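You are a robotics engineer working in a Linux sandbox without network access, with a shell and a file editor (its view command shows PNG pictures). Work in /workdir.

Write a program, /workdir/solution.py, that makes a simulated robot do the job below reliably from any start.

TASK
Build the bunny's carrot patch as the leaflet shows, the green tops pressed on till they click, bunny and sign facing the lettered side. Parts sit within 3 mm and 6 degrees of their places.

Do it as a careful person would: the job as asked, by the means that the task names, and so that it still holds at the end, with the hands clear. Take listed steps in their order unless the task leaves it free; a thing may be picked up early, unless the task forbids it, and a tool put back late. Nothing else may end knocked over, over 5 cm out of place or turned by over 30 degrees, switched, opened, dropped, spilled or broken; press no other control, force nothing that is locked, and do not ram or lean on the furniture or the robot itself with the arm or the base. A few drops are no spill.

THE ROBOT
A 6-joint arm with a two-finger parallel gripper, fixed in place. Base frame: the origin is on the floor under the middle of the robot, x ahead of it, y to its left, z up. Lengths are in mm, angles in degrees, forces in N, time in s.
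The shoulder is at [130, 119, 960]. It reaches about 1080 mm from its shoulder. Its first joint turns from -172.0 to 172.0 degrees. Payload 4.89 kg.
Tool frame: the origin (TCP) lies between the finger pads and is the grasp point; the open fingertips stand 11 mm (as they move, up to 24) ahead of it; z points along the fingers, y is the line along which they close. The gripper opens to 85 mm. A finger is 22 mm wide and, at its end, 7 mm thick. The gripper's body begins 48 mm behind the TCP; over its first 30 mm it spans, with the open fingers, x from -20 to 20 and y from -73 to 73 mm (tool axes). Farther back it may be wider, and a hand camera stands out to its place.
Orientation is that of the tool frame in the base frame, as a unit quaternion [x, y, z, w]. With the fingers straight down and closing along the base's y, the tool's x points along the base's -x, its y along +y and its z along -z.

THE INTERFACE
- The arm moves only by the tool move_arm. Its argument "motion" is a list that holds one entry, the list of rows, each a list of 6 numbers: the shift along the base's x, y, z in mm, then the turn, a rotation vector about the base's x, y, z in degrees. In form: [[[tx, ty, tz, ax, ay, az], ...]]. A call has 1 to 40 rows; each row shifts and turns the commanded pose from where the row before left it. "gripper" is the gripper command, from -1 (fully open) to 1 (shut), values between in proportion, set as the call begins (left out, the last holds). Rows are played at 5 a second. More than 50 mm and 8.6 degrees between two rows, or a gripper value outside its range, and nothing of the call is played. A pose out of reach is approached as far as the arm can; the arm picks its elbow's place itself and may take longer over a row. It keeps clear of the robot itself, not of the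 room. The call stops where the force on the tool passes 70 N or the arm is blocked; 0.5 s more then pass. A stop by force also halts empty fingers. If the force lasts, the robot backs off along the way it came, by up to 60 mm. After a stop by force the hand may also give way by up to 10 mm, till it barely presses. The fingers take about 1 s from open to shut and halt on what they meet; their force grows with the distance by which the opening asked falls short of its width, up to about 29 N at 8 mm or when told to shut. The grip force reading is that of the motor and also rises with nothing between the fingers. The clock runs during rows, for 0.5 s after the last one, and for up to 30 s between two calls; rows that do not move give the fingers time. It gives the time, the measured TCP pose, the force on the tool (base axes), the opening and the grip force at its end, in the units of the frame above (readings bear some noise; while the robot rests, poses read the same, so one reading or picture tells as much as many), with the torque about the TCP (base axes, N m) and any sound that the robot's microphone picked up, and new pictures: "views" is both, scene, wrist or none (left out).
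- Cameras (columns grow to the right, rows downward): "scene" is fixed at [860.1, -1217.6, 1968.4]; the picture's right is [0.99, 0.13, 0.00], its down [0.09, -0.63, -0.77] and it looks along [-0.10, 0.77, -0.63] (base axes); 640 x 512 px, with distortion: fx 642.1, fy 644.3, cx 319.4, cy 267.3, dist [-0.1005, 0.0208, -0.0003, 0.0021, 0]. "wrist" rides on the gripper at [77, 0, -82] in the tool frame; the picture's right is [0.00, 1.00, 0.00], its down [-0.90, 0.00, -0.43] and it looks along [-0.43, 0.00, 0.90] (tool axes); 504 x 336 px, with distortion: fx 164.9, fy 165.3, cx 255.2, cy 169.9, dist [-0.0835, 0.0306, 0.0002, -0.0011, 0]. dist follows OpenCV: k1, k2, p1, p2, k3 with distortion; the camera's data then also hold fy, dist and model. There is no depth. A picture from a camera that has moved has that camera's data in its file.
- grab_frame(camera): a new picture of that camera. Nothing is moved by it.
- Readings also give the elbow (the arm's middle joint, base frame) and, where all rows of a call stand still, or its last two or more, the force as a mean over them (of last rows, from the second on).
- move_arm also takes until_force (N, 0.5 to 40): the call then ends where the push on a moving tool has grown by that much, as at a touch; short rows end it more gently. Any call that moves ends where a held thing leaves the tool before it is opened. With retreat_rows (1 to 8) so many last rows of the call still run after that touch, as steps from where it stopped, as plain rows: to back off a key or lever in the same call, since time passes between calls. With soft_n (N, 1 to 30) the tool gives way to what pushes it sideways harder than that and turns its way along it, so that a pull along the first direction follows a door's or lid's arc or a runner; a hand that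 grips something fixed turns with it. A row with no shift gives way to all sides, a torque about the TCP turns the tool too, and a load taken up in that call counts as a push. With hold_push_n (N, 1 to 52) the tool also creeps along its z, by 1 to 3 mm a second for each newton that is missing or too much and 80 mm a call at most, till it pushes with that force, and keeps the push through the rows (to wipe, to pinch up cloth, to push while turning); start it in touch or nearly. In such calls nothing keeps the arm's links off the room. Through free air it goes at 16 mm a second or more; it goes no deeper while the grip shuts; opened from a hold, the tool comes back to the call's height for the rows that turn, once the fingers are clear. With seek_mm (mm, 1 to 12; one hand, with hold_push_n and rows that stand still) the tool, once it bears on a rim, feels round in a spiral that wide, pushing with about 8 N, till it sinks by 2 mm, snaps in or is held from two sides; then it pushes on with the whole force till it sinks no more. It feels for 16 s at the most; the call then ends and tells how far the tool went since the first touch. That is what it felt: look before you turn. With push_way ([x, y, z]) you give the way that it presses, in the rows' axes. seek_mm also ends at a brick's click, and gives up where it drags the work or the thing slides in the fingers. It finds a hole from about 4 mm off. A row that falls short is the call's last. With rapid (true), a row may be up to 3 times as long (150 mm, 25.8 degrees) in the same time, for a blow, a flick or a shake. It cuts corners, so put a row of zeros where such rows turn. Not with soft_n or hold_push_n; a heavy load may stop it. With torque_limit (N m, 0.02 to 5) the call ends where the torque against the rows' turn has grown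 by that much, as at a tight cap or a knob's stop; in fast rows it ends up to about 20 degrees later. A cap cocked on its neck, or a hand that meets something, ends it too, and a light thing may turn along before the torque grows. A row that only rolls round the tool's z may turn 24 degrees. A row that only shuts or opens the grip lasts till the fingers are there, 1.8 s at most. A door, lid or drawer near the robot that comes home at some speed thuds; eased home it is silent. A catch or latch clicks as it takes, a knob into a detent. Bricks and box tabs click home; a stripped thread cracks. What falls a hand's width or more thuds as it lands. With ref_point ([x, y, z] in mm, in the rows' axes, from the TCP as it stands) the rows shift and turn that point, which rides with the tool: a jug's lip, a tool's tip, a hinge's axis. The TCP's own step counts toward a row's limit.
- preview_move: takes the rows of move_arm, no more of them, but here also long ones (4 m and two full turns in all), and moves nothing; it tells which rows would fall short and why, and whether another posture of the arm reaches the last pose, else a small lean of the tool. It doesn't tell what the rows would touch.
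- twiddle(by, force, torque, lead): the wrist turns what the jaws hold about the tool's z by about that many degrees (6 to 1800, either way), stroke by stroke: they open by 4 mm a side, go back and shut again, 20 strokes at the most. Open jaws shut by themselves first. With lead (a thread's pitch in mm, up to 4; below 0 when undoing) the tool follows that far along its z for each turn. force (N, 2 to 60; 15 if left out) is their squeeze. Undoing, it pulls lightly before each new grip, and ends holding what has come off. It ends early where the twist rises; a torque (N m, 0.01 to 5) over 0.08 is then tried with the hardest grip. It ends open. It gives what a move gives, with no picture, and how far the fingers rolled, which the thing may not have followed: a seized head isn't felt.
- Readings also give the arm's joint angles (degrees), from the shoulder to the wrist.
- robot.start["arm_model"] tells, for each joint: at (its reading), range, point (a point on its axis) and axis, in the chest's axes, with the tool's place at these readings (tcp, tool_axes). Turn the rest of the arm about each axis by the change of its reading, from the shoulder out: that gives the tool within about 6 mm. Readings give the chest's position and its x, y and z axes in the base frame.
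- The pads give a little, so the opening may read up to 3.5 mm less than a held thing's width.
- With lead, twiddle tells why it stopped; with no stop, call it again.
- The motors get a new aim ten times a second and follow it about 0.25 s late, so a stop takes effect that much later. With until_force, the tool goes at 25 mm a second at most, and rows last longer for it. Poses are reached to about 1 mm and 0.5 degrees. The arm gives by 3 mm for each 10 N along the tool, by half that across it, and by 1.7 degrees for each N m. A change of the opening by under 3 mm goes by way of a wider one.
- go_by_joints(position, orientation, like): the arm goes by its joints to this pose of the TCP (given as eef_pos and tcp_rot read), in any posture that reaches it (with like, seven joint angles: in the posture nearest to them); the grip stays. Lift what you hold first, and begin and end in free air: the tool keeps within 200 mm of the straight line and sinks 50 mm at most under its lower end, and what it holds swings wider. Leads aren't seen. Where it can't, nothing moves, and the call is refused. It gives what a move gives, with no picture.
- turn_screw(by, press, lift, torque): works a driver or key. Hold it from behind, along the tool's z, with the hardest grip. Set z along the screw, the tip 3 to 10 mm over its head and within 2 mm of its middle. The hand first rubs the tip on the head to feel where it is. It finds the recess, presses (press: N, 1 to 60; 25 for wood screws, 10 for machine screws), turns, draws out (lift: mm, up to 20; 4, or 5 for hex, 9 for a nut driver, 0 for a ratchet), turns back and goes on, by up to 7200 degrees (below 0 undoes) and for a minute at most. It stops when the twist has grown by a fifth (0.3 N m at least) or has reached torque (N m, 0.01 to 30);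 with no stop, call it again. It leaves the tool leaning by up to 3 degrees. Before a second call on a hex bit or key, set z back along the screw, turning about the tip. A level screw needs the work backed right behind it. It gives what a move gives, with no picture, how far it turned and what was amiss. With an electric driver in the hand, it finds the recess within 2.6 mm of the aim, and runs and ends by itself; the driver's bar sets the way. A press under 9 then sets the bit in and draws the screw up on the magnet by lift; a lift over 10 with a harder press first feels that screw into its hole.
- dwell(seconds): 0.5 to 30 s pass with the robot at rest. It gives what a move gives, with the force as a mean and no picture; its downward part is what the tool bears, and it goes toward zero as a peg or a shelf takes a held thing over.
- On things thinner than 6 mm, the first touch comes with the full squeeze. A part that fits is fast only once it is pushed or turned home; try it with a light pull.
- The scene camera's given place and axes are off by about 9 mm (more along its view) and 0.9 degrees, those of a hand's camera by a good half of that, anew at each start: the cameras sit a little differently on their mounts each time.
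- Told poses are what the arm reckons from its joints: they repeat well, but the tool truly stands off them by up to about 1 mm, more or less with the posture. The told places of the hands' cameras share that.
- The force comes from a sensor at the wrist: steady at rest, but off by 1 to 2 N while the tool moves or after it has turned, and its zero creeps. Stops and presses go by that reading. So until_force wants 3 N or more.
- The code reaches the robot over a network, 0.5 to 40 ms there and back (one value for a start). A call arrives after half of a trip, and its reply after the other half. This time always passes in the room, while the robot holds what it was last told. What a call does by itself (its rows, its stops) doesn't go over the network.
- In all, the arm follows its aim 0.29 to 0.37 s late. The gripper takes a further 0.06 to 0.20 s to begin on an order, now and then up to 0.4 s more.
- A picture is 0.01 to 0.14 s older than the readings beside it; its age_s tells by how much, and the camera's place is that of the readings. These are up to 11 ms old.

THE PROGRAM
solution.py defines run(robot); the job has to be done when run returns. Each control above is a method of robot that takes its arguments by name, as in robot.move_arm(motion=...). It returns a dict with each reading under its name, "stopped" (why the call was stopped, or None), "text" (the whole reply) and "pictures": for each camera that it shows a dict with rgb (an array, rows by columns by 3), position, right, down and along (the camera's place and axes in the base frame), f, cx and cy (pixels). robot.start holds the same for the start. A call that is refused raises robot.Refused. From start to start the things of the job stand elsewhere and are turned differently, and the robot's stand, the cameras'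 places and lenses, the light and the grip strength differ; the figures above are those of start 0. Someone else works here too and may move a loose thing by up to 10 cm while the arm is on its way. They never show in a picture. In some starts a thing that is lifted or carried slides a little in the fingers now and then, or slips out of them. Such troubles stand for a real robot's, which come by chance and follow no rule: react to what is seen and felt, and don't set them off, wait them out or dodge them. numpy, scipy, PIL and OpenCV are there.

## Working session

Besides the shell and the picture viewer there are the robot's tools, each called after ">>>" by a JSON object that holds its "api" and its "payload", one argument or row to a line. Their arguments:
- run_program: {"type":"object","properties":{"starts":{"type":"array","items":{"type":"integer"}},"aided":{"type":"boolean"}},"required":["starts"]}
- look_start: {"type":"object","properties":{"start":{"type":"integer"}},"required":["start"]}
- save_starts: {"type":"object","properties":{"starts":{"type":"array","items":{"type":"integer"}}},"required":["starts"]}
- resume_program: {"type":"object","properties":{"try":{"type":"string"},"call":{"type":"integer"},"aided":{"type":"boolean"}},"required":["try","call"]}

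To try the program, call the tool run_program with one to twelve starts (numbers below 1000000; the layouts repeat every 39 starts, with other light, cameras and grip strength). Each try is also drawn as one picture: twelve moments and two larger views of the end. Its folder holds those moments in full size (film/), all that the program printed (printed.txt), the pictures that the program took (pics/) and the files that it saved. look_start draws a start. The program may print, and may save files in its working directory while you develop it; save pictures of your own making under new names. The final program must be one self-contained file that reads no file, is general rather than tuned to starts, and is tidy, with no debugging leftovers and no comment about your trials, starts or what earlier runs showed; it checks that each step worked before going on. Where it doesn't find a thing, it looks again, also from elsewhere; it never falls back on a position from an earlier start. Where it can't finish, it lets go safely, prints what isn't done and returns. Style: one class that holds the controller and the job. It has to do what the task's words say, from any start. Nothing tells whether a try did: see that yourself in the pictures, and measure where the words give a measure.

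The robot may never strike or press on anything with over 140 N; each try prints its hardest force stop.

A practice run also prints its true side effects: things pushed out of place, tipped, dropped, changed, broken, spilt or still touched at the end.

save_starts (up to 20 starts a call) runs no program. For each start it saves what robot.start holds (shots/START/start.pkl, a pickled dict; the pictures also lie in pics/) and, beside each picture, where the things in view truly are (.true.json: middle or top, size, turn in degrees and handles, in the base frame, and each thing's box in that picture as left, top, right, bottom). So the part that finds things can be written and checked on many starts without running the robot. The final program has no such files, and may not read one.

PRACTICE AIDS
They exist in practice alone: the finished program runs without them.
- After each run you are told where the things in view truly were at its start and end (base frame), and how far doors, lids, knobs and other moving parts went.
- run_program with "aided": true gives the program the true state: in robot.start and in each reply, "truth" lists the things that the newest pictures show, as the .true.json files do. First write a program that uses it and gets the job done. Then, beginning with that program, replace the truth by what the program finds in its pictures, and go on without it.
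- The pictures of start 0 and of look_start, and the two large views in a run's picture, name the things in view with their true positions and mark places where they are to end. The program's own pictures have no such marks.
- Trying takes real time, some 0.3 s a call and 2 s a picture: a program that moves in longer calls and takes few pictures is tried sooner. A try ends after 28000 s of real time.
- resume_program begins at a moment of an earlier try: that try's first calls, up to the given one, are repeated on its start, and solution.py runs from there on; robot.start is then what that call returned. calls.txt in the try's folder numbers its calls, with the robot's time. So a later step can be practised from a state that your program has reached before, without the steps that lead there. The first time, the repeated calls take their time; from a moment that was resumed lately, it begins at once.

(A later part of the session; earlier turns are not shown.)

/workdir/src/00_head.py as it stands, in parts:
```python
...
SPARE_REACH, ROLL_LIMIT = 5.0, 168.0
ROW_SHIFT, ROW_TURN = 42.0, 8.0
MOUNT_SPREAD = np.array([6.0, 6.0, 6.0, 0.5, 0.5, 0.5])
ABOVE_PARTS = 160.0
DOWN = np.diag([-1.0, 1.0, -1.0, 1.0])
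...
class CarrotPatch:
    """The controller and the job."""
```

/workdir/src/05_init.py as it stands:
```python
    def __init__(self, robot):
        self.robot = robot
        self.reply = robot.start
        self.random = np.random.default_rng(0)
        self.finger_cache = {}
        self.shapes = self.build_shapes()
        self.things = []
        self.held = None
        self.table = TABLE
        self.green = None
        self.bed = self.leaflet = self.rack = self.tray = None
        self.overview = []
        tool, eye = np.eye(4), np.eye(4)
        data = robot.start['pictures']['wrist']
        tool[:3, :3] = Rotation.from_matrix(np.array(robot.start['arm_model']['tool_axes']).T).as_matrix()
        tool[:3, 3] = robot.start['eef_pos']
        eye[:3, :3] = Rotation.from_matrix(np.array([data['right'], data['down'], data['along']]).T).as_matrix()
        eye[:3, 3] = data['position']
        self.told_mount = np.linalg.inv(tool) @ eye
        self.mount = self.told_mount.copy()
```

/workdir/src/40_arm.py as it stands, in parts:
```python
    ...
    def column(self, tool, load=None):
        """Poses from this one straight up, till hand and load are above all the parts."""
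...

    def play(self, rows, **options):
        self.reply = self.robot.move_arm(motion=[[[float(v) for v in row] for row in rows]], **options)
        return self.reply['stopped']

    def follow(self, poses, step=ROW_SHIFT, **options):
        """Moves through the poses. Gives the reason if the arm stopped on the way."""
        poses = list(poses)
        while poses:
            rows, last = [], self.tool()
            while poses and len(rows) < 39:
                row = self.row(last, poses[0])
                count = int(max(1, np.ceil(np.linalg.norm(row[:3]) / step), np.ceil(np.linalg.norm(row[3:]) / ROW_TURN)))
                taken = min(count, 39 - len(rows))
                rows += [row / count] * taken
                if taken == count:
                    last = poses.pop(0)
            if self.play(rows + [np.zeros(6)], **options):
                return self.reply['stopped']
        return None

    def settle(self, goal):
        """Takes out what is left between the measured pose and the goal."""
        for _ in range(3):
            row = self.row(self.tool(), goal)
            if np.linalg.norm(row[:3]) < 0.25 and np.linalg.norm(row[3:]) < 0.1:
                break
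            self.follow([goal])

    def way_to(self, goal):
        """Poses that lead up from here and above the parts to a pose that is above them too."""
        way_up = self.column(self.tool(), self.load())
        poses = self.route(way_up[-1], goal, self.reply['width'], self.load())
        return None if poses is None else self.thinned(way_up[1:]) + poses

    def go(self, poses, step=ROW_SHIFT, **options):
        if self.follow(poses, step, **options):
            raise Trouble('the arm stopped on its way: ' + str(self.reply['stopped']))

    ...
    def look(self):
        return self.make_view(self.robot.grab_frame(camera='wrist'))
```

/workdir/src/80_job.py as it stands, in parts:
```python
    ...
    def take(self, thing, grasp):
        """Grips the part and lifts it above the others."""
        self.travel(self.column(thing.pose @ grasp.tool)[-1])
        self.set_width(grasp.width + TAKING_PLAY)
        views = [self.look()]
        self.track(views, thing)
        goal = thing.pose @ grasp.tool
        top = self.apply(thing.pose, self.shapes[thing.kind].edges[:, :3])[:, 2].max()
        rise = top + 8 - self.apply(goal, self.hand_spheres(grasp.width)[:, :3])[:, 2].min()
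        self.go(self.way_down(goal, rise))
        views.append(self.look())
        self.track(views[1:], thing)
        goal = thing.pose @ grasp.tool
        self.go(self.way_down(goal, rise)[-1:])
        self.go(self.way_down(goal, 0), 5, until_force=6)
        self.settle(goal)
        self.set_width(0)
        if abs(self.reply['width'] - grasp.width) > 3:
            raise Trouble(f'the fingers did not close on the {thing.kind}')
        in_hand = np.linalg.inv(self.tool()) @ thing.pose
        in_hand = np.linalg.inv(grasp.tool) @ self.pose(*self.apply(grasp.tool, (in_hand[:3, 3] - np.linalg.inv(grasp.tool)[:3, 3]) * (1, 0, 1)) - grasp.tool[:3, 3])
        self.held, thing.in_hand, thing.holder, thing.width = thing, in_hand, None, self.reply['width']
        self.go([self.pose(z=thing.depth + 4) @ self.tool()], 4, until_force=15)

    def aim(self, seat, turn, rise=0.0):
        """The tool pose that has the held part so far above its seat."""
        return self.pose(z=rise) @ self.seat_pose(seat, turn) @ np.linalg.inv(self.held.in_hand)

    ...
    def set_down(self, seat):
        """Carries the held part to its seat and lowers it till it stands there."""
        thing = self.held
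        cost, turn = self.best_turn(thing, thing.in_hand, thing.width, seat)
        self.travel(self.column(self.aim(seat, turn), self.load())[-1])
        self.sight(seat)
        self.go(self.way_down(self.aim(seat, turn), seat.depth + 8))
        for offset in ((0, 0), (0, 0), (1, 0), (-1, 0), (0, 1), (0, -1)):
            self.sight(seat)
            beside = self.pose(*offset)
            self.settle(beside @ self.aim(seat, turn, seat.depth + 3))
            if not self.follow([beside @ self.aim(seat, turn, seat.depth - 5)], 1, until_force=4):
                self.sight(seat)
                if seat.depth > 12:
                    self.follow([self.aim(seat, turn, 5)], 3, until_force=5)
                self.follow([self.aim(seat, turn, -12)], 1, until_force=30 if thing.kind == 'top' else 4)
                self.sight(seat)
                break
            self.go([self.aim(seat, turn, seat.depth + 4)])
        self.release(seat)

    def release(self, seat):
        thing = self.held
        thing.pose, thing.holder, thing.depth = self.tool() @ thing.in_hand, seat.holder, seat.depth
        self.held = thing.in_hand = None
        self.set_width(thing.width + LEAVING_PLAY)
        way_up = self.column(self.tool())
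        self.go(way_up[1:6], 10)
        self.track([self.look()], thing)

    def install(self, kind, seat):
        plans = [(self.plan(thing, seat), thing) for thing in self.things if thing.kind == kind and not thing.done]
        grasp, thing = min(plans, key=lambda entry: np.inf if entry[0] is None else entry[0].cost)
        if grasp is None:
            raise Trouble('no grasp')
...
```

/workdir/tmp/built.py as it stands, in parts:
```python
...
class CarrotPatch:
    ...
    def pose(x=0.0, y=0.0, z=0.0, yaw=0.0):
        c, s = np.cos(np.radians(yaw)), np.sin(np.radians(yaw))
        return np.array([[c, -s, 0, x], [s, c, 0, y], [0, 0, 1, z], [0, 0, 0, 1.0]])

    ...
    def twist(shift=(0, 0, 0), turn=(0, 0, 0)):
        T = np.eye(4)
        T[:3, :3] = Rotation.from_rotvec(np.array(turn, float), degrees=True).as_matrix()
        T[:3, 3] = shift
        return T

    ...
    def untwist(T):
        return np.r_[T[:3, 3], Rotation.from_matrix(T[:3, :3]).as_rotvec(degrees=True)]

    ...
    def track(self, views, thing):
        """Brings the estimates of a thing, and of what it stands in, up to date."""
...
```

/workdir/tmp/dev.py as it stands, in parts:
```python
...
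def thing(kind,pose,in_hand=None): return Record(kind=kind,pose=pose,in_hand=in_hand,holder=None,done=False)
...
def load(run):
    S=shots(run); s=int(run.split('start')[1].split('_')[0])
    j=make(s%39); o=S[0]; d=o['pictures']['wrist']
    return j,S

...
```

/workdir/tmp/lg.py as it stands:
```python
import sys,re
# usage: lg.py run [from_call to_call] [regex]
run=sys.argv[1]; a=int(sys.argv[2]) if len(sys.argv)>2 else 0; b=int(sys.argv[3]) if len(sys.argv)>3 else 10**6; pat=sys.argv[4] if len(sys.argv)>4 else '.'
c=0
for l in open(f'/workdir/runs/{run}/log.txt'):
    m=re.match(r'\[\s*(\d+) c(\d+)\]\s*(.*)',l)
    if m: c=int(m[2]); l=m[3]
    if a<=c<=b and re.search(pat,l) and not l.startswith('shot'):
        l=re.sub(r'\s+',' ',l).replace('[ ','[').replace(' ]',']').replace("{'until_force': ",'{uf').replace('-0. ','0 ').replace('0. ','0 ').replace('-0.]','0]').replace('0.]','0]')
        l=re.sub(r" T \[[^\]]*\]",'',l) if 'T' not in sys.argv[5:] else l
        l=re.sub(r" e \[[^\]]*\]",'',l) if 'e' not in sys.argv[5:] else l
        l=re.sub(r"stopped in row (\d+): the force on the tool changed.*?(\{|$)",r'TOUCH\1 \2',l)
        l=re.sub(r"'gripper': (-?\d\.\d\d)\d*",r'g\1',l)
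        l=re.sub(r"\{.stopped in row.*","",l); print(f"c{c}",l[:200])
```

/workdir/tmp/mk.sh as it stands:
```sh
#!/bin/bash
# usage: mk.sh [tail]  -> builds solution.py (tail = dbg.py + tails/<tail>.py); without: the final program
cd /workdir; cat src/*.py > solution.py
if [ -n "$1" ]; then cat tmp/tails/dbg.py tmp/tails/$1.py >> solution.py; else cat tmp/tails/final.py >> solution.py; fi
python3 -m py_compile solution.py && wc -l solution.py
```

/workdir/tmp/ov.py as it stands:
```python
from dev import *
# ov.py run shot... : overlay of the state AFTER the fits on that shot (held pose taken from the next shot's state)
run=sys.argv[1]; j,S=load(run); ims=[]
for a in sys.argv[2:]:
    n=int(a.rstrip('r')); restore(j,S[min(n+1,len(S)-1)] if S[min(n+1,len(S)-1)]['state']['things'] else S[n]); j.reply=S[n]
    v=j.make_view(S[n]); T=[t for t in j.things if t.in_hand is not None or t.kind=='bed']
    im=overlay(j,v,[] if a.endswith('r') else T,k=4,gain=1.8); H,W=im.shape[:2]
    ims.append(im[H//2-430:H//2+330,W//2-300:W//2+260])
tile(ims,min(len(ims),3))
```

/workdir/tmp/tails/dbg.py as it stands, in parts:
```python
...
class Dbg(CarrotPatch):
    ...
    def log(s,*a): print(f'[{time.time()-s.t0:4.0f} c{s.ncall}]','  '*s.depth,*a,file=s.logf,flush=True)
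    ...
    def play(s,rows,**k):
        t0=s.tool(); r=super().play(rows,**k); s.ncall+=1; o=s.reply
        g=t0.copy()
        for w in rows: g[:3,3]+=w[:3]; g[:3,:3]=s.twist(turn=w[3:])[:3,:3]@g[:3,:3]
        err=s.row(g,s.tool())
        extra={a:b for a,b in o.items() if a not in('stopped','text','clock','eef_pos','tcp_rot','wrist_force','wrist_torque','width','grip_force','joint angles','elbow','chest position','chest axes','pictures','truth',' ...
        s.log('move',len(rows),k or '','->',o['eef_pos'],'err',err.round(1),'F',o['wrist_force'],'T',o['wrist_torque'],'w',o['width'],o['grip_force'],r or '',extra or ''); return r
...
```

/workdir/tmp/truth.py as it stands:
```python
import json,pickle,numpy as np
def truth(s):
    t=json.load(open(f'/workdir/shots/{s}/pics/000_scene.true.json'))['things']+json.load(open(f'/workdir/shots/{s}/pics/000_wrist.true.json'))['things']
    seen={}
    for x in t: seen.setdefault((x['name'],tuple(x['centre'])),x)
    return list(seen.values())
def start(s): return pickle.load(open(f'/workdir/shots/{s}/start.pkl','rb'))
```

```bash
cd /workdir/tmp; cat > t22.py <<'EOF'
from dev import *
np.set_printoptions(precision=1,suppress=True,linewidth=170)
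L=pickle.load(open('../runs/010_start19/arm.pkl','rb')); r=CarrotPatch.row; t0=L[0][2]; cum=np.zeros(6)
for tag,row,a,b,q in L:
    cum+=row; print(tag.ljust(5),'call err',r(a,b)-row,'cum err',r(t0,b)-cum)
EOF
python3 t22.py | sed 's/-0\. / 0  /g; s/ 0\. / 0  /g; s/  */ /g'
```

```text
zero call err [-0.1 0 0 0 0 0 ] cum err [-0.1 0 0 0 0 0 ]
zero call err [0. 0 0. 0 0. 0.] cum err [-0.1 0 0 0 0 0 ]
zero call err [0. 0 0. 0 0. 0.] cum err [-0.1 0 0 0 0 0 ]
zero call err [0. 0 0. 0 0. 0.] cum err [-0.1 0 0 0 0 0 ]
x call err [-0.3 0 0 0 0 0 ] cum err [-0.4 0 0 0 0 0 ]
x call err [ 0.5 -0.8 -0.1 0 0 0 ] cum err [ 0.1 -0.8 -0.1 0 0 0 ]
x call err [-0.3 0 0 0 0 0 ] cum err [-0.2 -0.8 -0.1 0 0 0 ]
x call err [-0.3 -0.1 0 0 0 0 ] cum err [-0.5 -0.9 -0.1 0 0 0 ]
x call err [-0.3 0.1 0 0 0 0 ] cum err [-0.8 -0.8 -0.1 0 0 0 ]
x call err [0.9 0.6 0.1 0 0 0 ] cum err [ 0.1 -0.2 0 0 0 0 ]
x call err [-0.4 -0.1 0.1 0 0 0 ] cum err [-0.3 -0.3 0.1 0 0 0 ]
x call err [-0.3 0 -0.1 0 0 0 ] cum err [-0.6 -0.3 0 0 0 0 ]
x call err [ 0.6 -0.5 0.3 0 0 0 ] cum err [ 0 -0.8 0.3 0 0 0 ]
x call err [-0.3 0 0 0 0 0 ] cum err [-0.3 -0.8 0.3 0 0 0 ]
x call err [-0.3 0 0 0 0 0 ] cum err [-0.6 -0.8 0.3 0 0 0 ]
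x call err [-0.3 0 0 0 0 0 ] cum err [-0.9 -0.8 0.3 0 0 0 ]
-x call err [0.3 0 0 0 0 0 ] cum err [-0.6 -0.8 0.3 0 0 0 ]
-x call err [0.3 0 0 0 0 0 ] cum err [-0.3 -0.8 0.3 0 0 0 ]
-x call err [0.3 0 0 0 0 0 ] cum err [ 0 -0.8 0.3 0 0 0 ]
-x call err [0.3 0 0 0 0 0 ] cum err [ 0.3 -0.8 0.3 0 0 0 ]
-x call err [-0.5 0.6 -0.1 0 0 0 ] cum err [-0.2 -0.2 0.2 0 0 0 ]
-x call err [0.3 0 0 0 0 0 ] cum err [ 0.1 -0.2 0.2 0 0 0 ]
-x call err [0.3 0 0 0 0 0 ] cum err [ 0.4 -0.2 0.2 0 0 0 ]
-x call err [-0.7 -0.5 0 0 0 0 ] cum err [-0.3 -0.7 0.2 0 0 0 ]
ry call err [ 0 0.1 0 0 -0.1 0 ] cum err [-0.3 -0.6 0.2 0 -0.1 0 ]
ry call err [ 0 0 0 0.2 0.3 0 ] cum err [-0.3 -0.6 0.2 0.2 0.2 0 ]
ry call err [ 0 -0.1 0 0 -0.1 0 ] cum err [-0.3 -0.7 0.2 0.2 0.1 0 ]
ry call err [ 0 0 0 0 -0.1 0 ] cum err [-0.3 -0.7 0.2 0.2 0 0 ]
ry call err [ 0 0 0 0 -0.1 0 ] cum err [-0.3 -0.7 0.2 0.2 -0.1 0 ]
ry call err [ 0 0 0 0 -0.1 0 ] cum err [-0.3 -0.7 0.2 0.2 -0.2 0 ]
ry call err [ 0 0 0 0 -0.1 0 ] cum err [-0.3 -0.7 0.2 0.2 -0.3 0 ]
ry call err [ 0.1 0 0 0.2 0.3 0 ] cum err [-0.2 -0.7 0.2 0.5 0 0 ]
ry call err [ 0 0 0 0 -0.1 0 ] cum err [-0.2 -0.7 0.2 0.5 -0.1 0 ]
ry call err [ 0 0 0 0 -0.1 0 ] cum err [-0.2 -0.7 0.2 0.5 -0.2 0 ]
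down call err [-0.5 0 0.4 0 0 0 ] cum err [-0.7 -0.7 0.6 0.5 -0.2 0 ]
up call err [ 0.1 -0.2 -0.6 0 0 0 ] cum err [-0.6 -0.9 0 0.5 -0.2 0 ]
down call err [ 0.8 -0.2 0.5 -0.4 0.3 0 ] cum err [ 0.2 -1.1 0.5 0.1 0.2 0 ]
up call err [ 0 0.2 -0.4 0 -0.1 0 ] cum err [ 0.2 -0.9 0.1 0 0.1 0 ]
down call err [-0.3 0 0.2 0 0.1 0 ] cum err [-0.1 -0.9 0.3 0.1 0.2 0 ]
up call err [ 0 0 -0.3 0 0 0 ] cum err [-0.1 -0.9 0 0.1 0.2 0 ]
down call err [-0.2 0.1 0.4 0 0 0 ] cum err [-0.3 -0.8 0.4 0.1 0.2 0 ]
up call err [ 0.1 0 -0.5 0 0 0 ] cum err [-0.2 -0.8 -0.1 0.1 0.2 0 ]
down call err [-0.3 0.1 0.4 0 0 0 ] cum err [-0.5 -0.7 0.3 0.1 0.2 0 ]
up call err [ 0.2 0.1 -0.1 0 -0.1 0 ] cum err [-0.3 -0.6 0.2 0 0.1 0 ]
downZ call err [-0.1 0 0.3 0 0.1 0 ] cum err [-0.4 -0.6 0.5 0.1 0.2 0 ]
upZ call err [-0.1 0.1 -0.1 0 0 0 ] cum err [-0.5 -0.5 0.4 0.1 0.2 0 ]
downZ call err [-0.1 -0.1 -0.3 0 0 0 ] cum err [-0.6 -0.6 0.1 0.1 0.2 0 ]
upZ call err [0.1 0 0.3 0 0 0 ] cum err [-0.5 -0.6 0.4 0.1 0.2 0 ]
downZ call err [0. 0.1 0.2 0 0 0 ] cum err [-0.5 -0.5 0.6 0.1 0.2 0 ]
upZ call err [ 0.1 0 -0.9 0 0 0 ] cum err [-0.4 -0.5 -0.3 0.1 0.2 0 ]
downZ call err [-0.2 0 0.5 0 0 0 ] cum err [-0.6 -0.5 0.2 0.1 0.2 0 ]
upZ call err [0. 0.1 0.3 0 0 0 ] cum err [-0.6 -0.4 0.5 0.1 0.2 0 ]
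downZ call err [ 0.1 -0.2 -0.4 0 0 0 ] cum err [-0.5 -0.6 0.1 0.1 0.2 0 ]
upZ call err [ 0.1 -0.1 -0.1 0 0 0 ] cum err [-0.4 -0.7 0 0.1 0.2 0 ]
d1 call err [0. 0 1. 0 0. 0.] cum err [-0.4 -0.7 1. 0.1 0.2 0 ]
d1 call err [-0.1 0.3 -1.3 0 0 0 ] cum err [-0.5 -0.4 -0.3 0.1 0.2 0 ]
d1 call err [ 0.1 -0.1 0 0 0 0 ] cum err [-0.4 -0.5 -0.3 0.1 0.2 0 ]
d1 call err [-0.1 0 0.2 0 0 0 ] cum err [-0.5 -0.5 -0.1 0.1 0.2 0 ]
d1 call err [-0.2 -0.1 0 0 0 0 ] cum err [-0.7 -0.6 -0.1 0.1 0.2 0 ]
d1 call err [ 1.1 -0.2 -0.1 0 0 0 ] cum err [ 0.4 -0.8 -0.2 0.1 0.2 0 ]
d1 call err [-1. 0.2 0.2 0 -0.1 0 ] cum err [-0.6 -0.6 0 0 0.1 0 ]
d1 call err [-0.1 0.1 -0.2 0 0.1 0 ] cum err [-0.7 -0.5 -0.2 0.1 0.2 0 ]
d1 call err [ 0 -0.1 0.1 0 0 0 ] cum err [-0.7 -0.6 -0.1 0.1 0.2 0 ]
d1 call err [0.1 0 0 0 0 0 ] cum err [-0.6 -0.6 -0.1 0.1 0.2 0 ]
```

```bash
cd /workdir; grep -m1 'stopped in row' runs/009_start19/log.txt | cut -c150-900; cd tmp; python3 - <<'EOF'
import re,numpy as np
np.set_printoptions(precision=1,suppress=True,linewidth=170)
E=np.zeros(6); out=[]
for l in open('../runs/009_start19/log.txt'):
    m=re.search(r'c(\d+)\].*move (\d+).*err \[([^\]]*)\]',l)
    if m:
        if 'stopped' in l: break
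        E=E+np.array(m[3].split(),float); out.append(E)
out=np.array(out); print(out.mean(0),out.std(0).round(2),np.abs(out).max(0)); print(out[::3])
EOF
```

```text
9 32.6 stopped in row 5: the force on the tool changed by as much as was asked; the commanded pose now lies on the row's line, as far along as the tool got {'stopped in row 5': "the force on the tool changed by as much as was asked; the commanded pose now lies on the row's line, as far along as the tool got"}
[-0.5  0.4 -0.7  0.   0.8  0.3] [0.3 0.3 0.3 0.2 0.4 0.2] [1.1 1.2 1.1 0.5 1.4 0.6]
[[-0.1  0.3  0.   0.   0.   0. ]
 [ 0.1  0.4 -0.5  0.   0.2 -0.1]
 [ 0.  -0.2  0.   0.5  0.5  0.1]
 [-0.4  0.9 -0.6  0.2  1.4  0.5]
 [-1.   0.4 -0.9  0.   1.1  0.6]
 [-0.7  0.4 -0.9 -0.1  1.   0.5]
 [-0.7  0.3 -0.3 -0.2  1.1  0.5]
 [-0.8  1.2 -0.9  0.1  1.   0.3]
 [-0.7  0.7 -0.9  0.1  0.8  0.3]
 [-0.6  0.3 -1.1  0.1  0.8  0.2]
 [-0.3  1.  -0.8  0.2  0.5  0.6]]
```

```bash
cd /workdir; python3 - <<'EOF'
p='src/40_arm.py'; s=open(p).read()
old=s[s.index("    def play(self"):s.index("    def way_to")]
new='''    def play(self, rows, **options):
        """Plays the rows and keeps the commanded pose, which the tool meets within the arm's dead band."""
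        self.reply = self.robot.move_arm(motion=[[[float(v) for v in row] for row in rows]], **options)
        tool, command = self.tool(), self.command.copy()
        for row in rows:
            command[:3, :3] = self.twist(turn=row[3:])[:3, :3] @ command[:3, :3]
            command[:3, 3] += row[:3]
        if self.reply['stopped']:
            command[2, 3] = tool[2, 3]
        lag = self.untwist(np.linalg.inv(tool) @ command)
        lag = np.clip(lag, -DEAD_BAND, DEAD_BAND) * np.all(np.abs(lag) < 4 * DEAD_BAND)
        self.command = tool @ self.twist(lag[:3], lag[3:])
        return self.reply['stopped']

    def follow(self, poses, step=ROW_SHIFT, **options):
        """Moves through the poses. Gives the reason if the arm stopped on the way."""
        poses = list(poses)
        while poses:
            rows, last = [], self.command
            while poses and len(rows) < 39:
                row = self.row(last, poses[0])
                count = int(max(1, np.ceil(np.linalg.norm(row[:3]) / step), np.ceil(np.linalg.norm(row[3:]) / ROW_TURN)))
                taken = min(count, 39 - len(rows))
                rows += [row / count] * taken
                if taken == count:
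                    last = poses.pop(0)
            if self.play(rows + [np.zeros(6)], **options):
                return self.reply['stopped']
        return None

'''
s=s.replace(old,new)
open(p,'w').write(s)
p='src/00_head.py'; s=open(p).read()
s=s.replace("ROW_SHIFT, ROW_TURN = 42.0, 8.0\n","ROW_SHIFT, ROW_TURN = 42.0, 8.0\nDEAD_BAND = np.array([0.7, 0.7, 0.7, 0.32, 0.32, 0.32])\n")
open(p,'w').write(s)
p='src/05_init.py'; s=open(p).read()
old=s[s.index("        tool, eye = np.eye(4)"):]
new='''        self.command = self.tool()
        data, eye = robot.start['pictures']['wrist'], np.eye(4)
        eye[:3, :3] = Rotation.from_matrix(np.array([data['right'], data['down'], data['along']]).T).as_matrix()
        eye[:3, 3] = data['position']
        self.told_mount = np.linalg.inv(self.command) @ eye
        self.mount = self.told_mount.copy()
'''
s=s.replace(old,new)
open(p,'w').write(s)
p='src/80_job.py'; s=open(p).read()
s=s.replace("        self.settle(goal)\n","")
s=s.replace("            self.settle(beside @ self.aim(seat, turn, seat.depth + 3))\n","            self.go([beside @ self.aim(seat, turn, seat.depth + 3)])\n")
s=s.replace("seat.depth - 5)], 1, until_force=4)","seat.depth - 6)], 1, until_force=4)")
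s=s.replace("self.go([self.pose(z=thing.depth + 4) @ self.tool()], 4, until_force=15)","self.go([self.pose(z=thing.depth + 4) @ self.command], 4, until_force=15)")
s=s.replace("way_up = self.column(self.tool())","way_up = self.column(self.command)")
s=s.replace("""        self.track([self.look()], thing)

    def install""","""        try:
            self.track([self.look()], thing)
        except Missing:
            pass

    def install""")
open(p,'w').write(s)
p='tmp/tails/dbg.py'; s=open(p).read()
s=s.replace("t0=s.tool(); r=super()","t0=s.command; r=super()")
s=s.replace("and not a.startswith('joints allow')","and not a.startswith(('joints allow','stopped in row'))")
open(p,'w').write(s)
EOF
sed -i 's/way_up = self.column(self.tool(), self.load())/way_up = self.column(self.command, self.load())/' src/40_arm.py
tmp/mk.sh full
```

```text
1345 solution.py
```

>>> {"api": "run_program", "payload": {
  "starts": [19],
  "aided": true
}}

```text
start 19: the program ran to its end; ended at 276 s after 173 calls; force stops 0; side effects: none; picture: runs/011_start19/film.png
truly, at the start (base frame, mm): garden bed middle [511.0, -340.0, 783.0], turned 75.0 degrees; short picket fence middle [327.0, -70.0, 772.0], turned -81.0 degrees; short picket fence middle [376.0, -63.0, 772.0], turned -81.0 degrees; long picket fence middle [425.0, -55.0, 772.0], turned -81.0 degrees; long picket fence middle [475.0, -48.0, 772.0], turned -81.0 degrees; wooden carrot middle [384.0, -770.0, 781.0], turned -7.0 degrees; wooden carrot middle [596.0, -585.0, 781.0], turned 164.0 degrees; wooden carrot middle [499.0, -762.0, 781.0], turned -135.0 degrees; wooden bunny middle [308.0, -368.0, 805.0], turned 150.0 degrees; carrot sign middle [477.0, -560.0, 811.0], turned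 -86.0 degrees; carrot top middle [336.0, -554.0, 787.0], turned -86.0 degrees; carrot top middle [341.0, -616.0, 787.0], turned -86.0 degrees; carrot top middle [345.0, -678.0, 787.0], turned -86.0 degrees; leaflet middle [733.0, -354.0, 873.0], turned -91.0 degrees; fence holder middle [401.0, -59.0, 750.0], turned -81.0 degrees; parts holder middle [410.0, -610.0, 756.0], turned -86.0 degrees
truly, at the end (base frame, mm): garden bed middle [511.0, -340.0, 783.0], turned 75.0 degrees; short picket fence middle [485.0, -437.0, 796.0], turned 164.0 degrees; short picket fence middle [538.0, -244.0, 796.0], turned -15.0 degrees; long picket fence middle [448.0, -322.0, 796.0], turned 75.0 degrees; wooden carrot middle [384.0, -770.0, 781.0], turned -7.0 degrees; wooden carrot middle [614.0, -597.0, 751.0], turned 111.0 degrees; wooden carrot middle [499.0, -762.0, 781.0], turned -135.0 degrees; wooden bunny middle [498.0, -292.0, 813.0], turned 75.0 degrees; carrot sign middle [413.0, -537.0, 771.0], turned -84.0 degrees; carrot top middle [336.0, -554.0, 787.0], turned -86.0 degrees; carrot top middle [341.0, -616.0, 787.0], turned -86.0 degrees; carrot top middle [345.0, -678.0, 787.0], turned -86.0 degrees; parts holder middle [410.0, -610.0, 756.0], turned -86.0 degrees; leaflet middle [733.0, -354.0, 873.0], turned -91.0 degrees
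EXC the arm stopped on its way: ' + str(self.reply['stopped']))
<run_path>.Trouble: the arm stopped on its way: stopped in row 12: the held thing left the tool; the commanded pose is now the measured one
```

```bash
cd /workdir; python3 tmp/lg.py 011_start19 27 400 'install|held|TOUCH|stopped|sound|TROUBLE' | cut -c1-150 | sed 's/ fit / /; s/ (held)//'; python3 tmp/lg.py 011_start19 109 128 'move'| cut -c1-150
```

```text
c27 > install long fence
c38 long fence [15] sup 0.66 amt 263 d [-0.3 0.1 0.8 0.2 0.3 0] vs truth [0.1 -0.2 0.5] yaw -0.2 tilt 0.5/1
c40 long fence [16] sup 0.64 amt 264 d [-0.9 0.1 -0.3 0.1 0.9 0] vs truth [-0.4 -0.2 0.1] yaw -0.2 tilt 0.9/0
c43 long fence [17] sup 0.71 amt 263 d [0.2 0 -0.1 0 -0.1 0] vs truth [-0.1 -0.6 0.1] yaw -0.1 tilt 0.3/1
c45 move 18 {uf4} -> [447.3, -322.4, 816.7] err [-0.5 0.2 12.2 -0.2 -0.1 0.2] F [0.0, 0.4, 0.5] w 5.9 33.1 TOUCH8 
c46 long fence [18] sup 0.81 amt 264 d [-0.3 0 0.3 0 0.2 0] vs truth [-0.7 -0.4 0.5] yaw -0.1 tilt 0.4/0
c49 > install short fence
c60 short fence [22] sup 0.82 amt 178 d [0.7 -0.1 -0.1 -0.1 0.1 0] vs truth [-0.6 0.1 -0.8] yaw -0.0 tilt 0.2/0
c62 short fence [23] sup 0.75 amt 177 d [0 0 0.2 0 -0.1 0] vs truth [-0.9 0.6 -0.1] yaw 0.0 tilt 0.2/0
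c65 short fence [24] sup 0.76 amt 173 d [-1.2 0 0.5 0 0.8 0] vs truth [0 0.5 0.3] yaw 0.1 tilt 0.8/0
c67 move 18 {uf4} -> [493.7, -438.6, 816.6] err [0 0.1 13. -0.3 -0.1 0.3] F [-0.3, 0.3, -0.3] w 5.9 32.7 TOUCH5 
c68 short fence [25] sup 0.71 amt 155 d [0.1 -0.1 -0.1 0 -0.1 0] vs truth [0.8 -0.3 0.6] yaw 0.1 tilt 0.2/0
c71 > install short fence
c82 short fence [29] sup 0.77 amt 177 d [0.1 0 -0.3 0 0 -0.1] vs truth [0.4 -0.6 -0.4] yaw -0.2 tilt 0.3/0
c84 short fence [30] sup 0.74 amt 181 d [-2.7 0.2 0.3 0.3 2.1 0] vs truth [-1.2 0.2 0.2] yaw -0.2 tilt 2.0/0
c86 move 10 {uf4} -> [530.7, -241.1, 870.0] err [0.1 0.3 3.1 -0.2 0 0.1] F [0.3, -0.1, -0.1] w 5.9 33.1 TOUCH9 
c88 short fence [31] sup 0.72 amt 182 d [0.9 -0.3 0.5 -0.3 -1.3 0] vs truth [-0.9 0.7 0.1] yaw -0.2 tilt 1.5/3
c91 short fence [32] sup 0.72 amt 179 d [-0.1 0 0.1 -0.1 -0.1 0.1] vs truth [-0.9 -0.1 0.6] yaw -0.1 tilt 0.2/1
c93 move 18 {uf4} -> [530.2, -241.5, 817.6] err [-0.4 0.1 13.2 0 0.2 0.2] F [-0.4, -0.1, -0.4] w 5.9 32.6 TOUCH8 
c94 short fence [33] sup 0.77 amt 159 d [0.9 0.1 0.3 0 -0.7 0] vs truth [-0.1 0.4 0.4] yaw -0.1 tilt 0.6/1
c97 > install sign
c110 sign [38] sup 0.73 amt 107 d [-0.7 -0.3 -0.2 -0.4 0.6 0.6] vs truth [0.3 0.6 -0.8] yaw 0.4 tilt 0.6/0
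c112 sign [39] sup 0.67 amt 109 d [-3.1 0.3 -0.5 0.1 1.7 0] vs truth [-0.3 0.1 -1.4] yaw 0.8 tilt 1.8/0
c114 move 10 {uf4} -> [475.6, -374.8, 895.5] err [0 0.2 4.5 -0.1 0.1 0.1] F [-0.1, -0.2, -0.2] w 8.0 33.9 TOUCH8 
c116 sign [40] sup 0.67 amt 110 d [-1.9 -0.1 -0.3 -0.1 0.9 0] vs truth [0 -1. -1.7] yaw 0.8 tilt 1.1/2
c118 move 10 {uf4} -> [475.4, -374.7, 895.1] err [-0.2 0.3 3.7 -0.2 -0.1 0.2] F [-0.5, -0.2, 1.0] w 8.0 33.6 TOUCH7 
c120 sign [41] sup 0.72 amt 112 d [-2.6 0.1 -0.1 0 1.4 0] vs truth [-1.1 -2.3 -1.5] yaw 0.8 tilt 1.6/3
c122 move 10 {uf4} -> [476.4, -375.8, 895.5] err [0.5 -0.1 4.2 0.1 -0.1 0.1] F [0.4, -0.3, 0.1] w 8.0 34.0 TOUCH9 
c124 sign [42] sup 0.71 amt 112 d [-1.6 -0.4 -0.1 -0.2 0.7 0] vs truth [-0.3 -2.7 -1.9] yaw 0.9 tilt 0.8/4
c126 move 10 {uf4} -> [474.1, -375.8, 895.8] err [0 0.1 4.4 0 0.2 0.2] F [0.1, 0.7, 0.3] w 8.0 33.7 TOUCH7 
c128 sign [43] sup 0.71 amt 113 d [-1.4 -0.1 -0.2 0 0.7 -0.1] vs truth [-0.9 -2.6 -2.4] yaw 0.8 tilt 0.8/5
c130 move 10 {uf4} -> [475.5, -375.2, 895.3] err [0.1 -0.4 3.6 -0.1 0.1 0] F [0.0, 0.1, 0.5] w 8.0 33.7 TOUCH8 
c132 sign [44] sup 0.63 amt 114 d [0.6 0 0 0 -0.3 0] vs truth [-1. -2.2 -1.4] yaw 0.7 tilt 0.2/6
c134 move 10 {uf4} -> [474.6, -377.0, 892.1] err [-0.4 -0.4 0.3 0.2 0 0.1] F [-0.1, 0.0, 0.1] w 0.0 27.5 stopped in row 10: the held thing left the to
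c138 > install bunny
c151 bunny [49] sup 0.80 amt 161 d [-0.7 0.2 -0.3 0 0 -0.1] vs truth [-0.1 0 0.2] yaw -0.2 tilt 0.2/0
c153 bunny [50] sup 0.84 amt 159 d [-1.8 0.2 -0.4 0.1 0.5 -0.1] vs truth [-0.3 -0.8 0.4] yaw -0.3 tilt 0.8/0
c156 bunny [51] sup 0.87 amt 151 d [-0.2 0 -0.1 0 0 -0.1] vs truth [-0.7 -1.6 -0.7] yaw -0.4 tilt 0.4/0
c158 move 18 {uf4} -> [498.0, -292.4, 849.0] err [-0.3 -1.3 11.4 -0.2 0 0.4] F [-0.8, -1.5, 1.0] w 14.3 34.0 TOUCH9 
c159 bunny [52] sup 0.84 amt 145 d [-0.7 0 0.1 0 0.4 -0.2] vs truth [-0.8 -2.4 -0.6] yaw -0.0 tilt 0.5/0
c162 > install carrot
c172 move 34 -> [590.6, -566.2, 968.5] err [67.5 -171.2 0.9 1.8 -5. 176.1] F [1.6, 0.9, -0.5] w 0.0 19.0 stopped in row 12: the held thing left the to
c172 ! TROUBLE the arm stopped on its way: stopped in row 12: the held thing left the tool; the commanded pose is now the measured one
c172 ! TROUBLE the arm stopped on its way: stopped in row 12: the held thing left the tool; the commanded pose is now the measured one
c172  self.install(kind, seat) 
c172  File "solution.py", line 1284, in install 
c172  raise Trouble('the arm stopped on its way: ' + str(self.reply['stopped'])) 
c172 <run_path>.Trouble: the arm stopped on its way: stopped in row 12: the held thing left the tool; the commanded pose is now the measured one 
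c109 move 28 -> [475.0, -373.8, 1026.7] err [-0.5 0 0.4 0.2 -0.3 0.2] F [-9.4, -7.5, 4.9] w 8.0 33.7 
c111 move 6 -> [475.3, -374.3, 904.6] err [-0.3 0.2 0.4 -0.2 -0.2 0.2] F [-9.4, -7.5, 4.4] w 8.0 34.0 
c113 move 2 -> [475.3, -374.5, 900.3] err [-0.3 0.5 0.3 -0.1 0.1 0.1] F [-8.9, -6.9, 4.8] w 8.0 33.3 
c114 move 10 {uf4} -> [475.6, -374.8, 895.5] err [0 0.2 4.5 -0.1 0.1 0.1] F [-0.1, -0.2, -0.2] w 8.0 33.9 TOUCH8 
c115 move 2 -> [475.4, -374.5, 900.6] err [-0.2 0.5 -0.4 -0.1 0.1 0.1] F [0.2, 0.4, -0.6] w 8.0 34.0 
c117 move 2 -> [475.4, -374.7, 900.5] err [-0.2 0.3 0.1 -0.1 -0.2 0.2] F [-0.2, -0.4, -0.7] w 8.0 33.9 
c118 move 10 {uf4} -> [475.4, -374.7, 895.1] err [-0.2 0.3 3.7 -0.2 -0.1 0.2] F [-0.5, -0.2, 1.0] w 8.0 33.6 TOUCH7 
c119 move 2 -> [475.2, -374.7, 901.9] err [-0.4 0.3 0.5 -0.2 -0.1 0.2] F [0.2, 0.3, 0.1] w 8.0 33.7 
c121 move 2 -> [476.2, -375.3, 900.7] err [0.3 0.4 0.4 0 0 0.2] F [-0.4, 0.7, 0.1] w 8.0 34.4 
c122 move 10 {uf4} -> [476.4, -375.8, 895.5] err [0.5 -0.1 4.2 0.1 -0.1 0.1] F [0.4, -0.3, 0.1] w 8.0 34.0 TOUCH9 
c123 move 2 -> [474.7, -376.0, 900.5] err [-0.2 -0.3 -0.8 0 0 0.2] F [0.3, -0.1, -0.7] w 8.0 33.8 
c125 move 2 -> [474.0, -375.9, 900.3] err [-0.1 0 -0.1 0 0.2 0.2] F [-0.3, -0.3, -0.5] w 8.0 33.7 
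c126 move 10 {uf4} -> [474.1, -375.8, 895.8] err [0 0.1 4.4 0 0.2 0.2] F [0.1, 0.7, 0.3] w 8.0 33.7 TOUCH7 
c127 move 2 -> [475.3, -376.1, 901.2] err [0.2 -0.2 -0.2 0 0.2 0.2] F [0.6, 0.7, 0.3] w 8.0 33.8 
```

View /workdir/runs/011_start19/film.png

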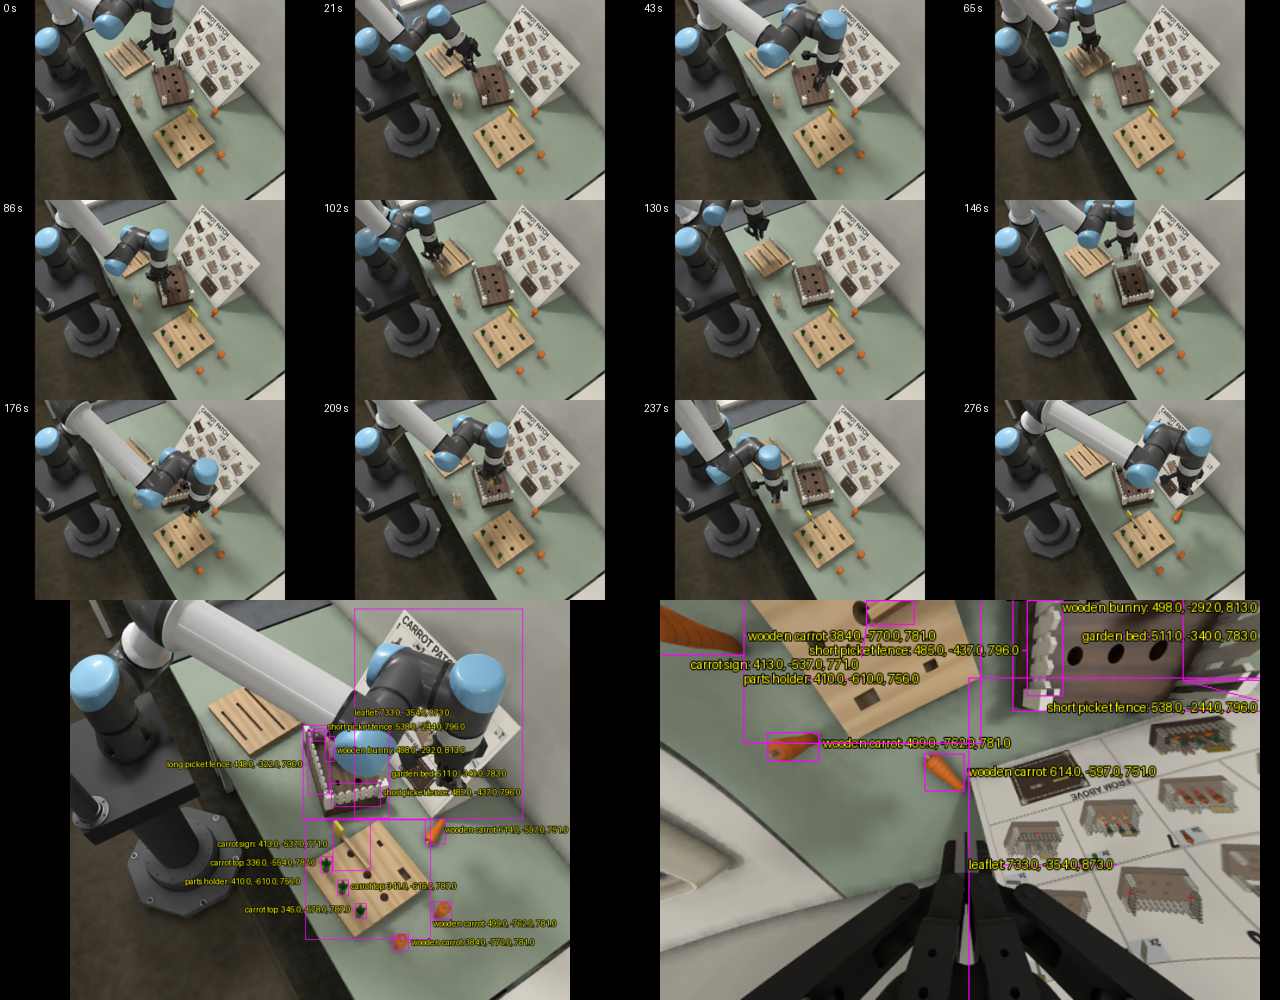

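```bash
cd /workdir; sed -i 's/v=j.make_view(S\[n\])/v=view(j,S[n])/' tmp/ov.py; python3 tmp/lg.py 011_start19 131 137 'move' T| cut -c1-190; python3 tmp/lg.py 011_start19 163 172 'move|fit' T| cut -c1-190; sed -n '133,135p;170,172p' runs/011_start19/calls.txt; cd tmp; python3 ov.py 011_start19 38 39r 39 42 44r 45r
```

```text
c131 move 2 -> [474.9, -375.7, 902.2] err [-0.5 0.1 0.5 -0.1 0.1 0] F [0.0, 0.3, -0.7] T [-0.03, 0.0, -0.01] w 8.0 33.5 
c133 move 2 -> [474.5, -376.9, 900.8] err [-0.5 -0.3 0 0.2 0 0.1] F [-0.1, 0.4, -0.1] T [-0.06, 0.0, 0.0] w 8.0 33.9 
c134 move 10 {uf4} -> [474.6, -377.0, 892.1] err [-0.4 -0.4 0.3 0.2 0 0.1] F [-0.1, 0.0, 0.1] T [0.01, -0.03, 0.01] w 0.0 27.5 stopped in row 10: the held thing left the tool; the commanded 
c135 move 2 -> [474.2, -375.6, 901.9] err [-0.8 0 0.1 0.2 0 0.1] F [-0.7, 0.0, -0.3] T [0.01, -0.11, -0.01] w 0.0 26.8 
c136 move 1 {g0.62} -> [474.2, -375.6, 901.9] err [-0.7 0 0.1 0.2 0 0.1] F [-0.7, 0.2, -0.3] T [-0.02, -0.12, -0.01] w 16.1 0.0 
c137 move 5 -> [474.8, -375.6, 923.1] err [-0.1 0 -0.2 0.2 0 0.1] F [0.3, 0.1, -0.2] T [-0.01, 0.02, 0.01] w 16.1 0.0 
c163 move 20 -> [594.6, -584.4, 923.3] err [0.3 0.6 -0.1 0 -0.1 0.1] F [-5.6, -5.2, 3.2] T [0.82, -0.62, 0.11] w 22.4 0.3 
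c164 move 1 {g0.02} -> [594.6, -584.4, 923.4] err [0.3 0.6 0 -0.1 -0.1 0.1] F [-5.5, -4.8, 3.0] T [0.76, -0.62, 0.12] w 41.3 0.0 
c165 fit carrot [54] sup 0.75 amt 80 d [0.2 -0.2 0 0 0 0] vs truth [0.2 -0.2 0] yaw -164.0 tilt 0.0/0
c166 move 4 -> [594.8, -584.8, 854.4] err [0.3 0.4 -0.4 -0.1 -0.1 0.1] F [-5.8, -4.5, 2.4] T [0.69, -0.66, 0.1] w 41.3 0.1 
c167 fit carrot [55] sup 0.67 amt 113 d [0.2 0 0 0 0 0] vs truth [0.4 -0.1 -0.1] yaw -164.0 tilt 0.0/0
c168 move 2 -> [594.8, -584.8, 854.5] err [0.1 0.3 -0.2 -0.1 -0.1 0.1] F [-5.8, -5.2, 3.0] T [0.79, -0.65, 0.12] w 41.3 0.0 
c169 move 12 {uf6} -> [594.6, -584.8, 807.4] err [-0.1 0.3 -0.4 -0.1 -0.1 0.1] F [0.0, 0.3, -0.1] T [0.0, 0.0, 0.01] w 41.3 0.1 
c170 move 1 {'gripper': 1.0} -> [594.6, -584.7, 807.6] err [-0.1 0.4 -0.2 0 -0.1 0.1] F [0.2, 0.4, 0.3] T [0.0, 0.02, 0.0] w 26.2 34.1 
c171 move 2 {uf15} -> [594.5, -584.6, 811.3] err [-0.2 0.5 -0.5 0 -0.1 0.1] F [0.0, -0.8, -0.6] T [0.1, -0.01, 0.01] w 26.2 34.4 
c172 move 34 -> [590.6, -566.2, 968.5] err [67.5 -171.2 0.9 1.8 -5. 176.1] F [1.6, 0.9, -0.5] T [-0.13, 0.18, -0.03] w 0.0 19.0 stopped in row 12: the held thing left the tool; the commanded
133 210.8 s move_arm
134 213.6 s move_arm
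135 214.7 s move_arm
170 271.9 s move_arm
171 272.9 s move_arm
172 275.9 s move_arm
```

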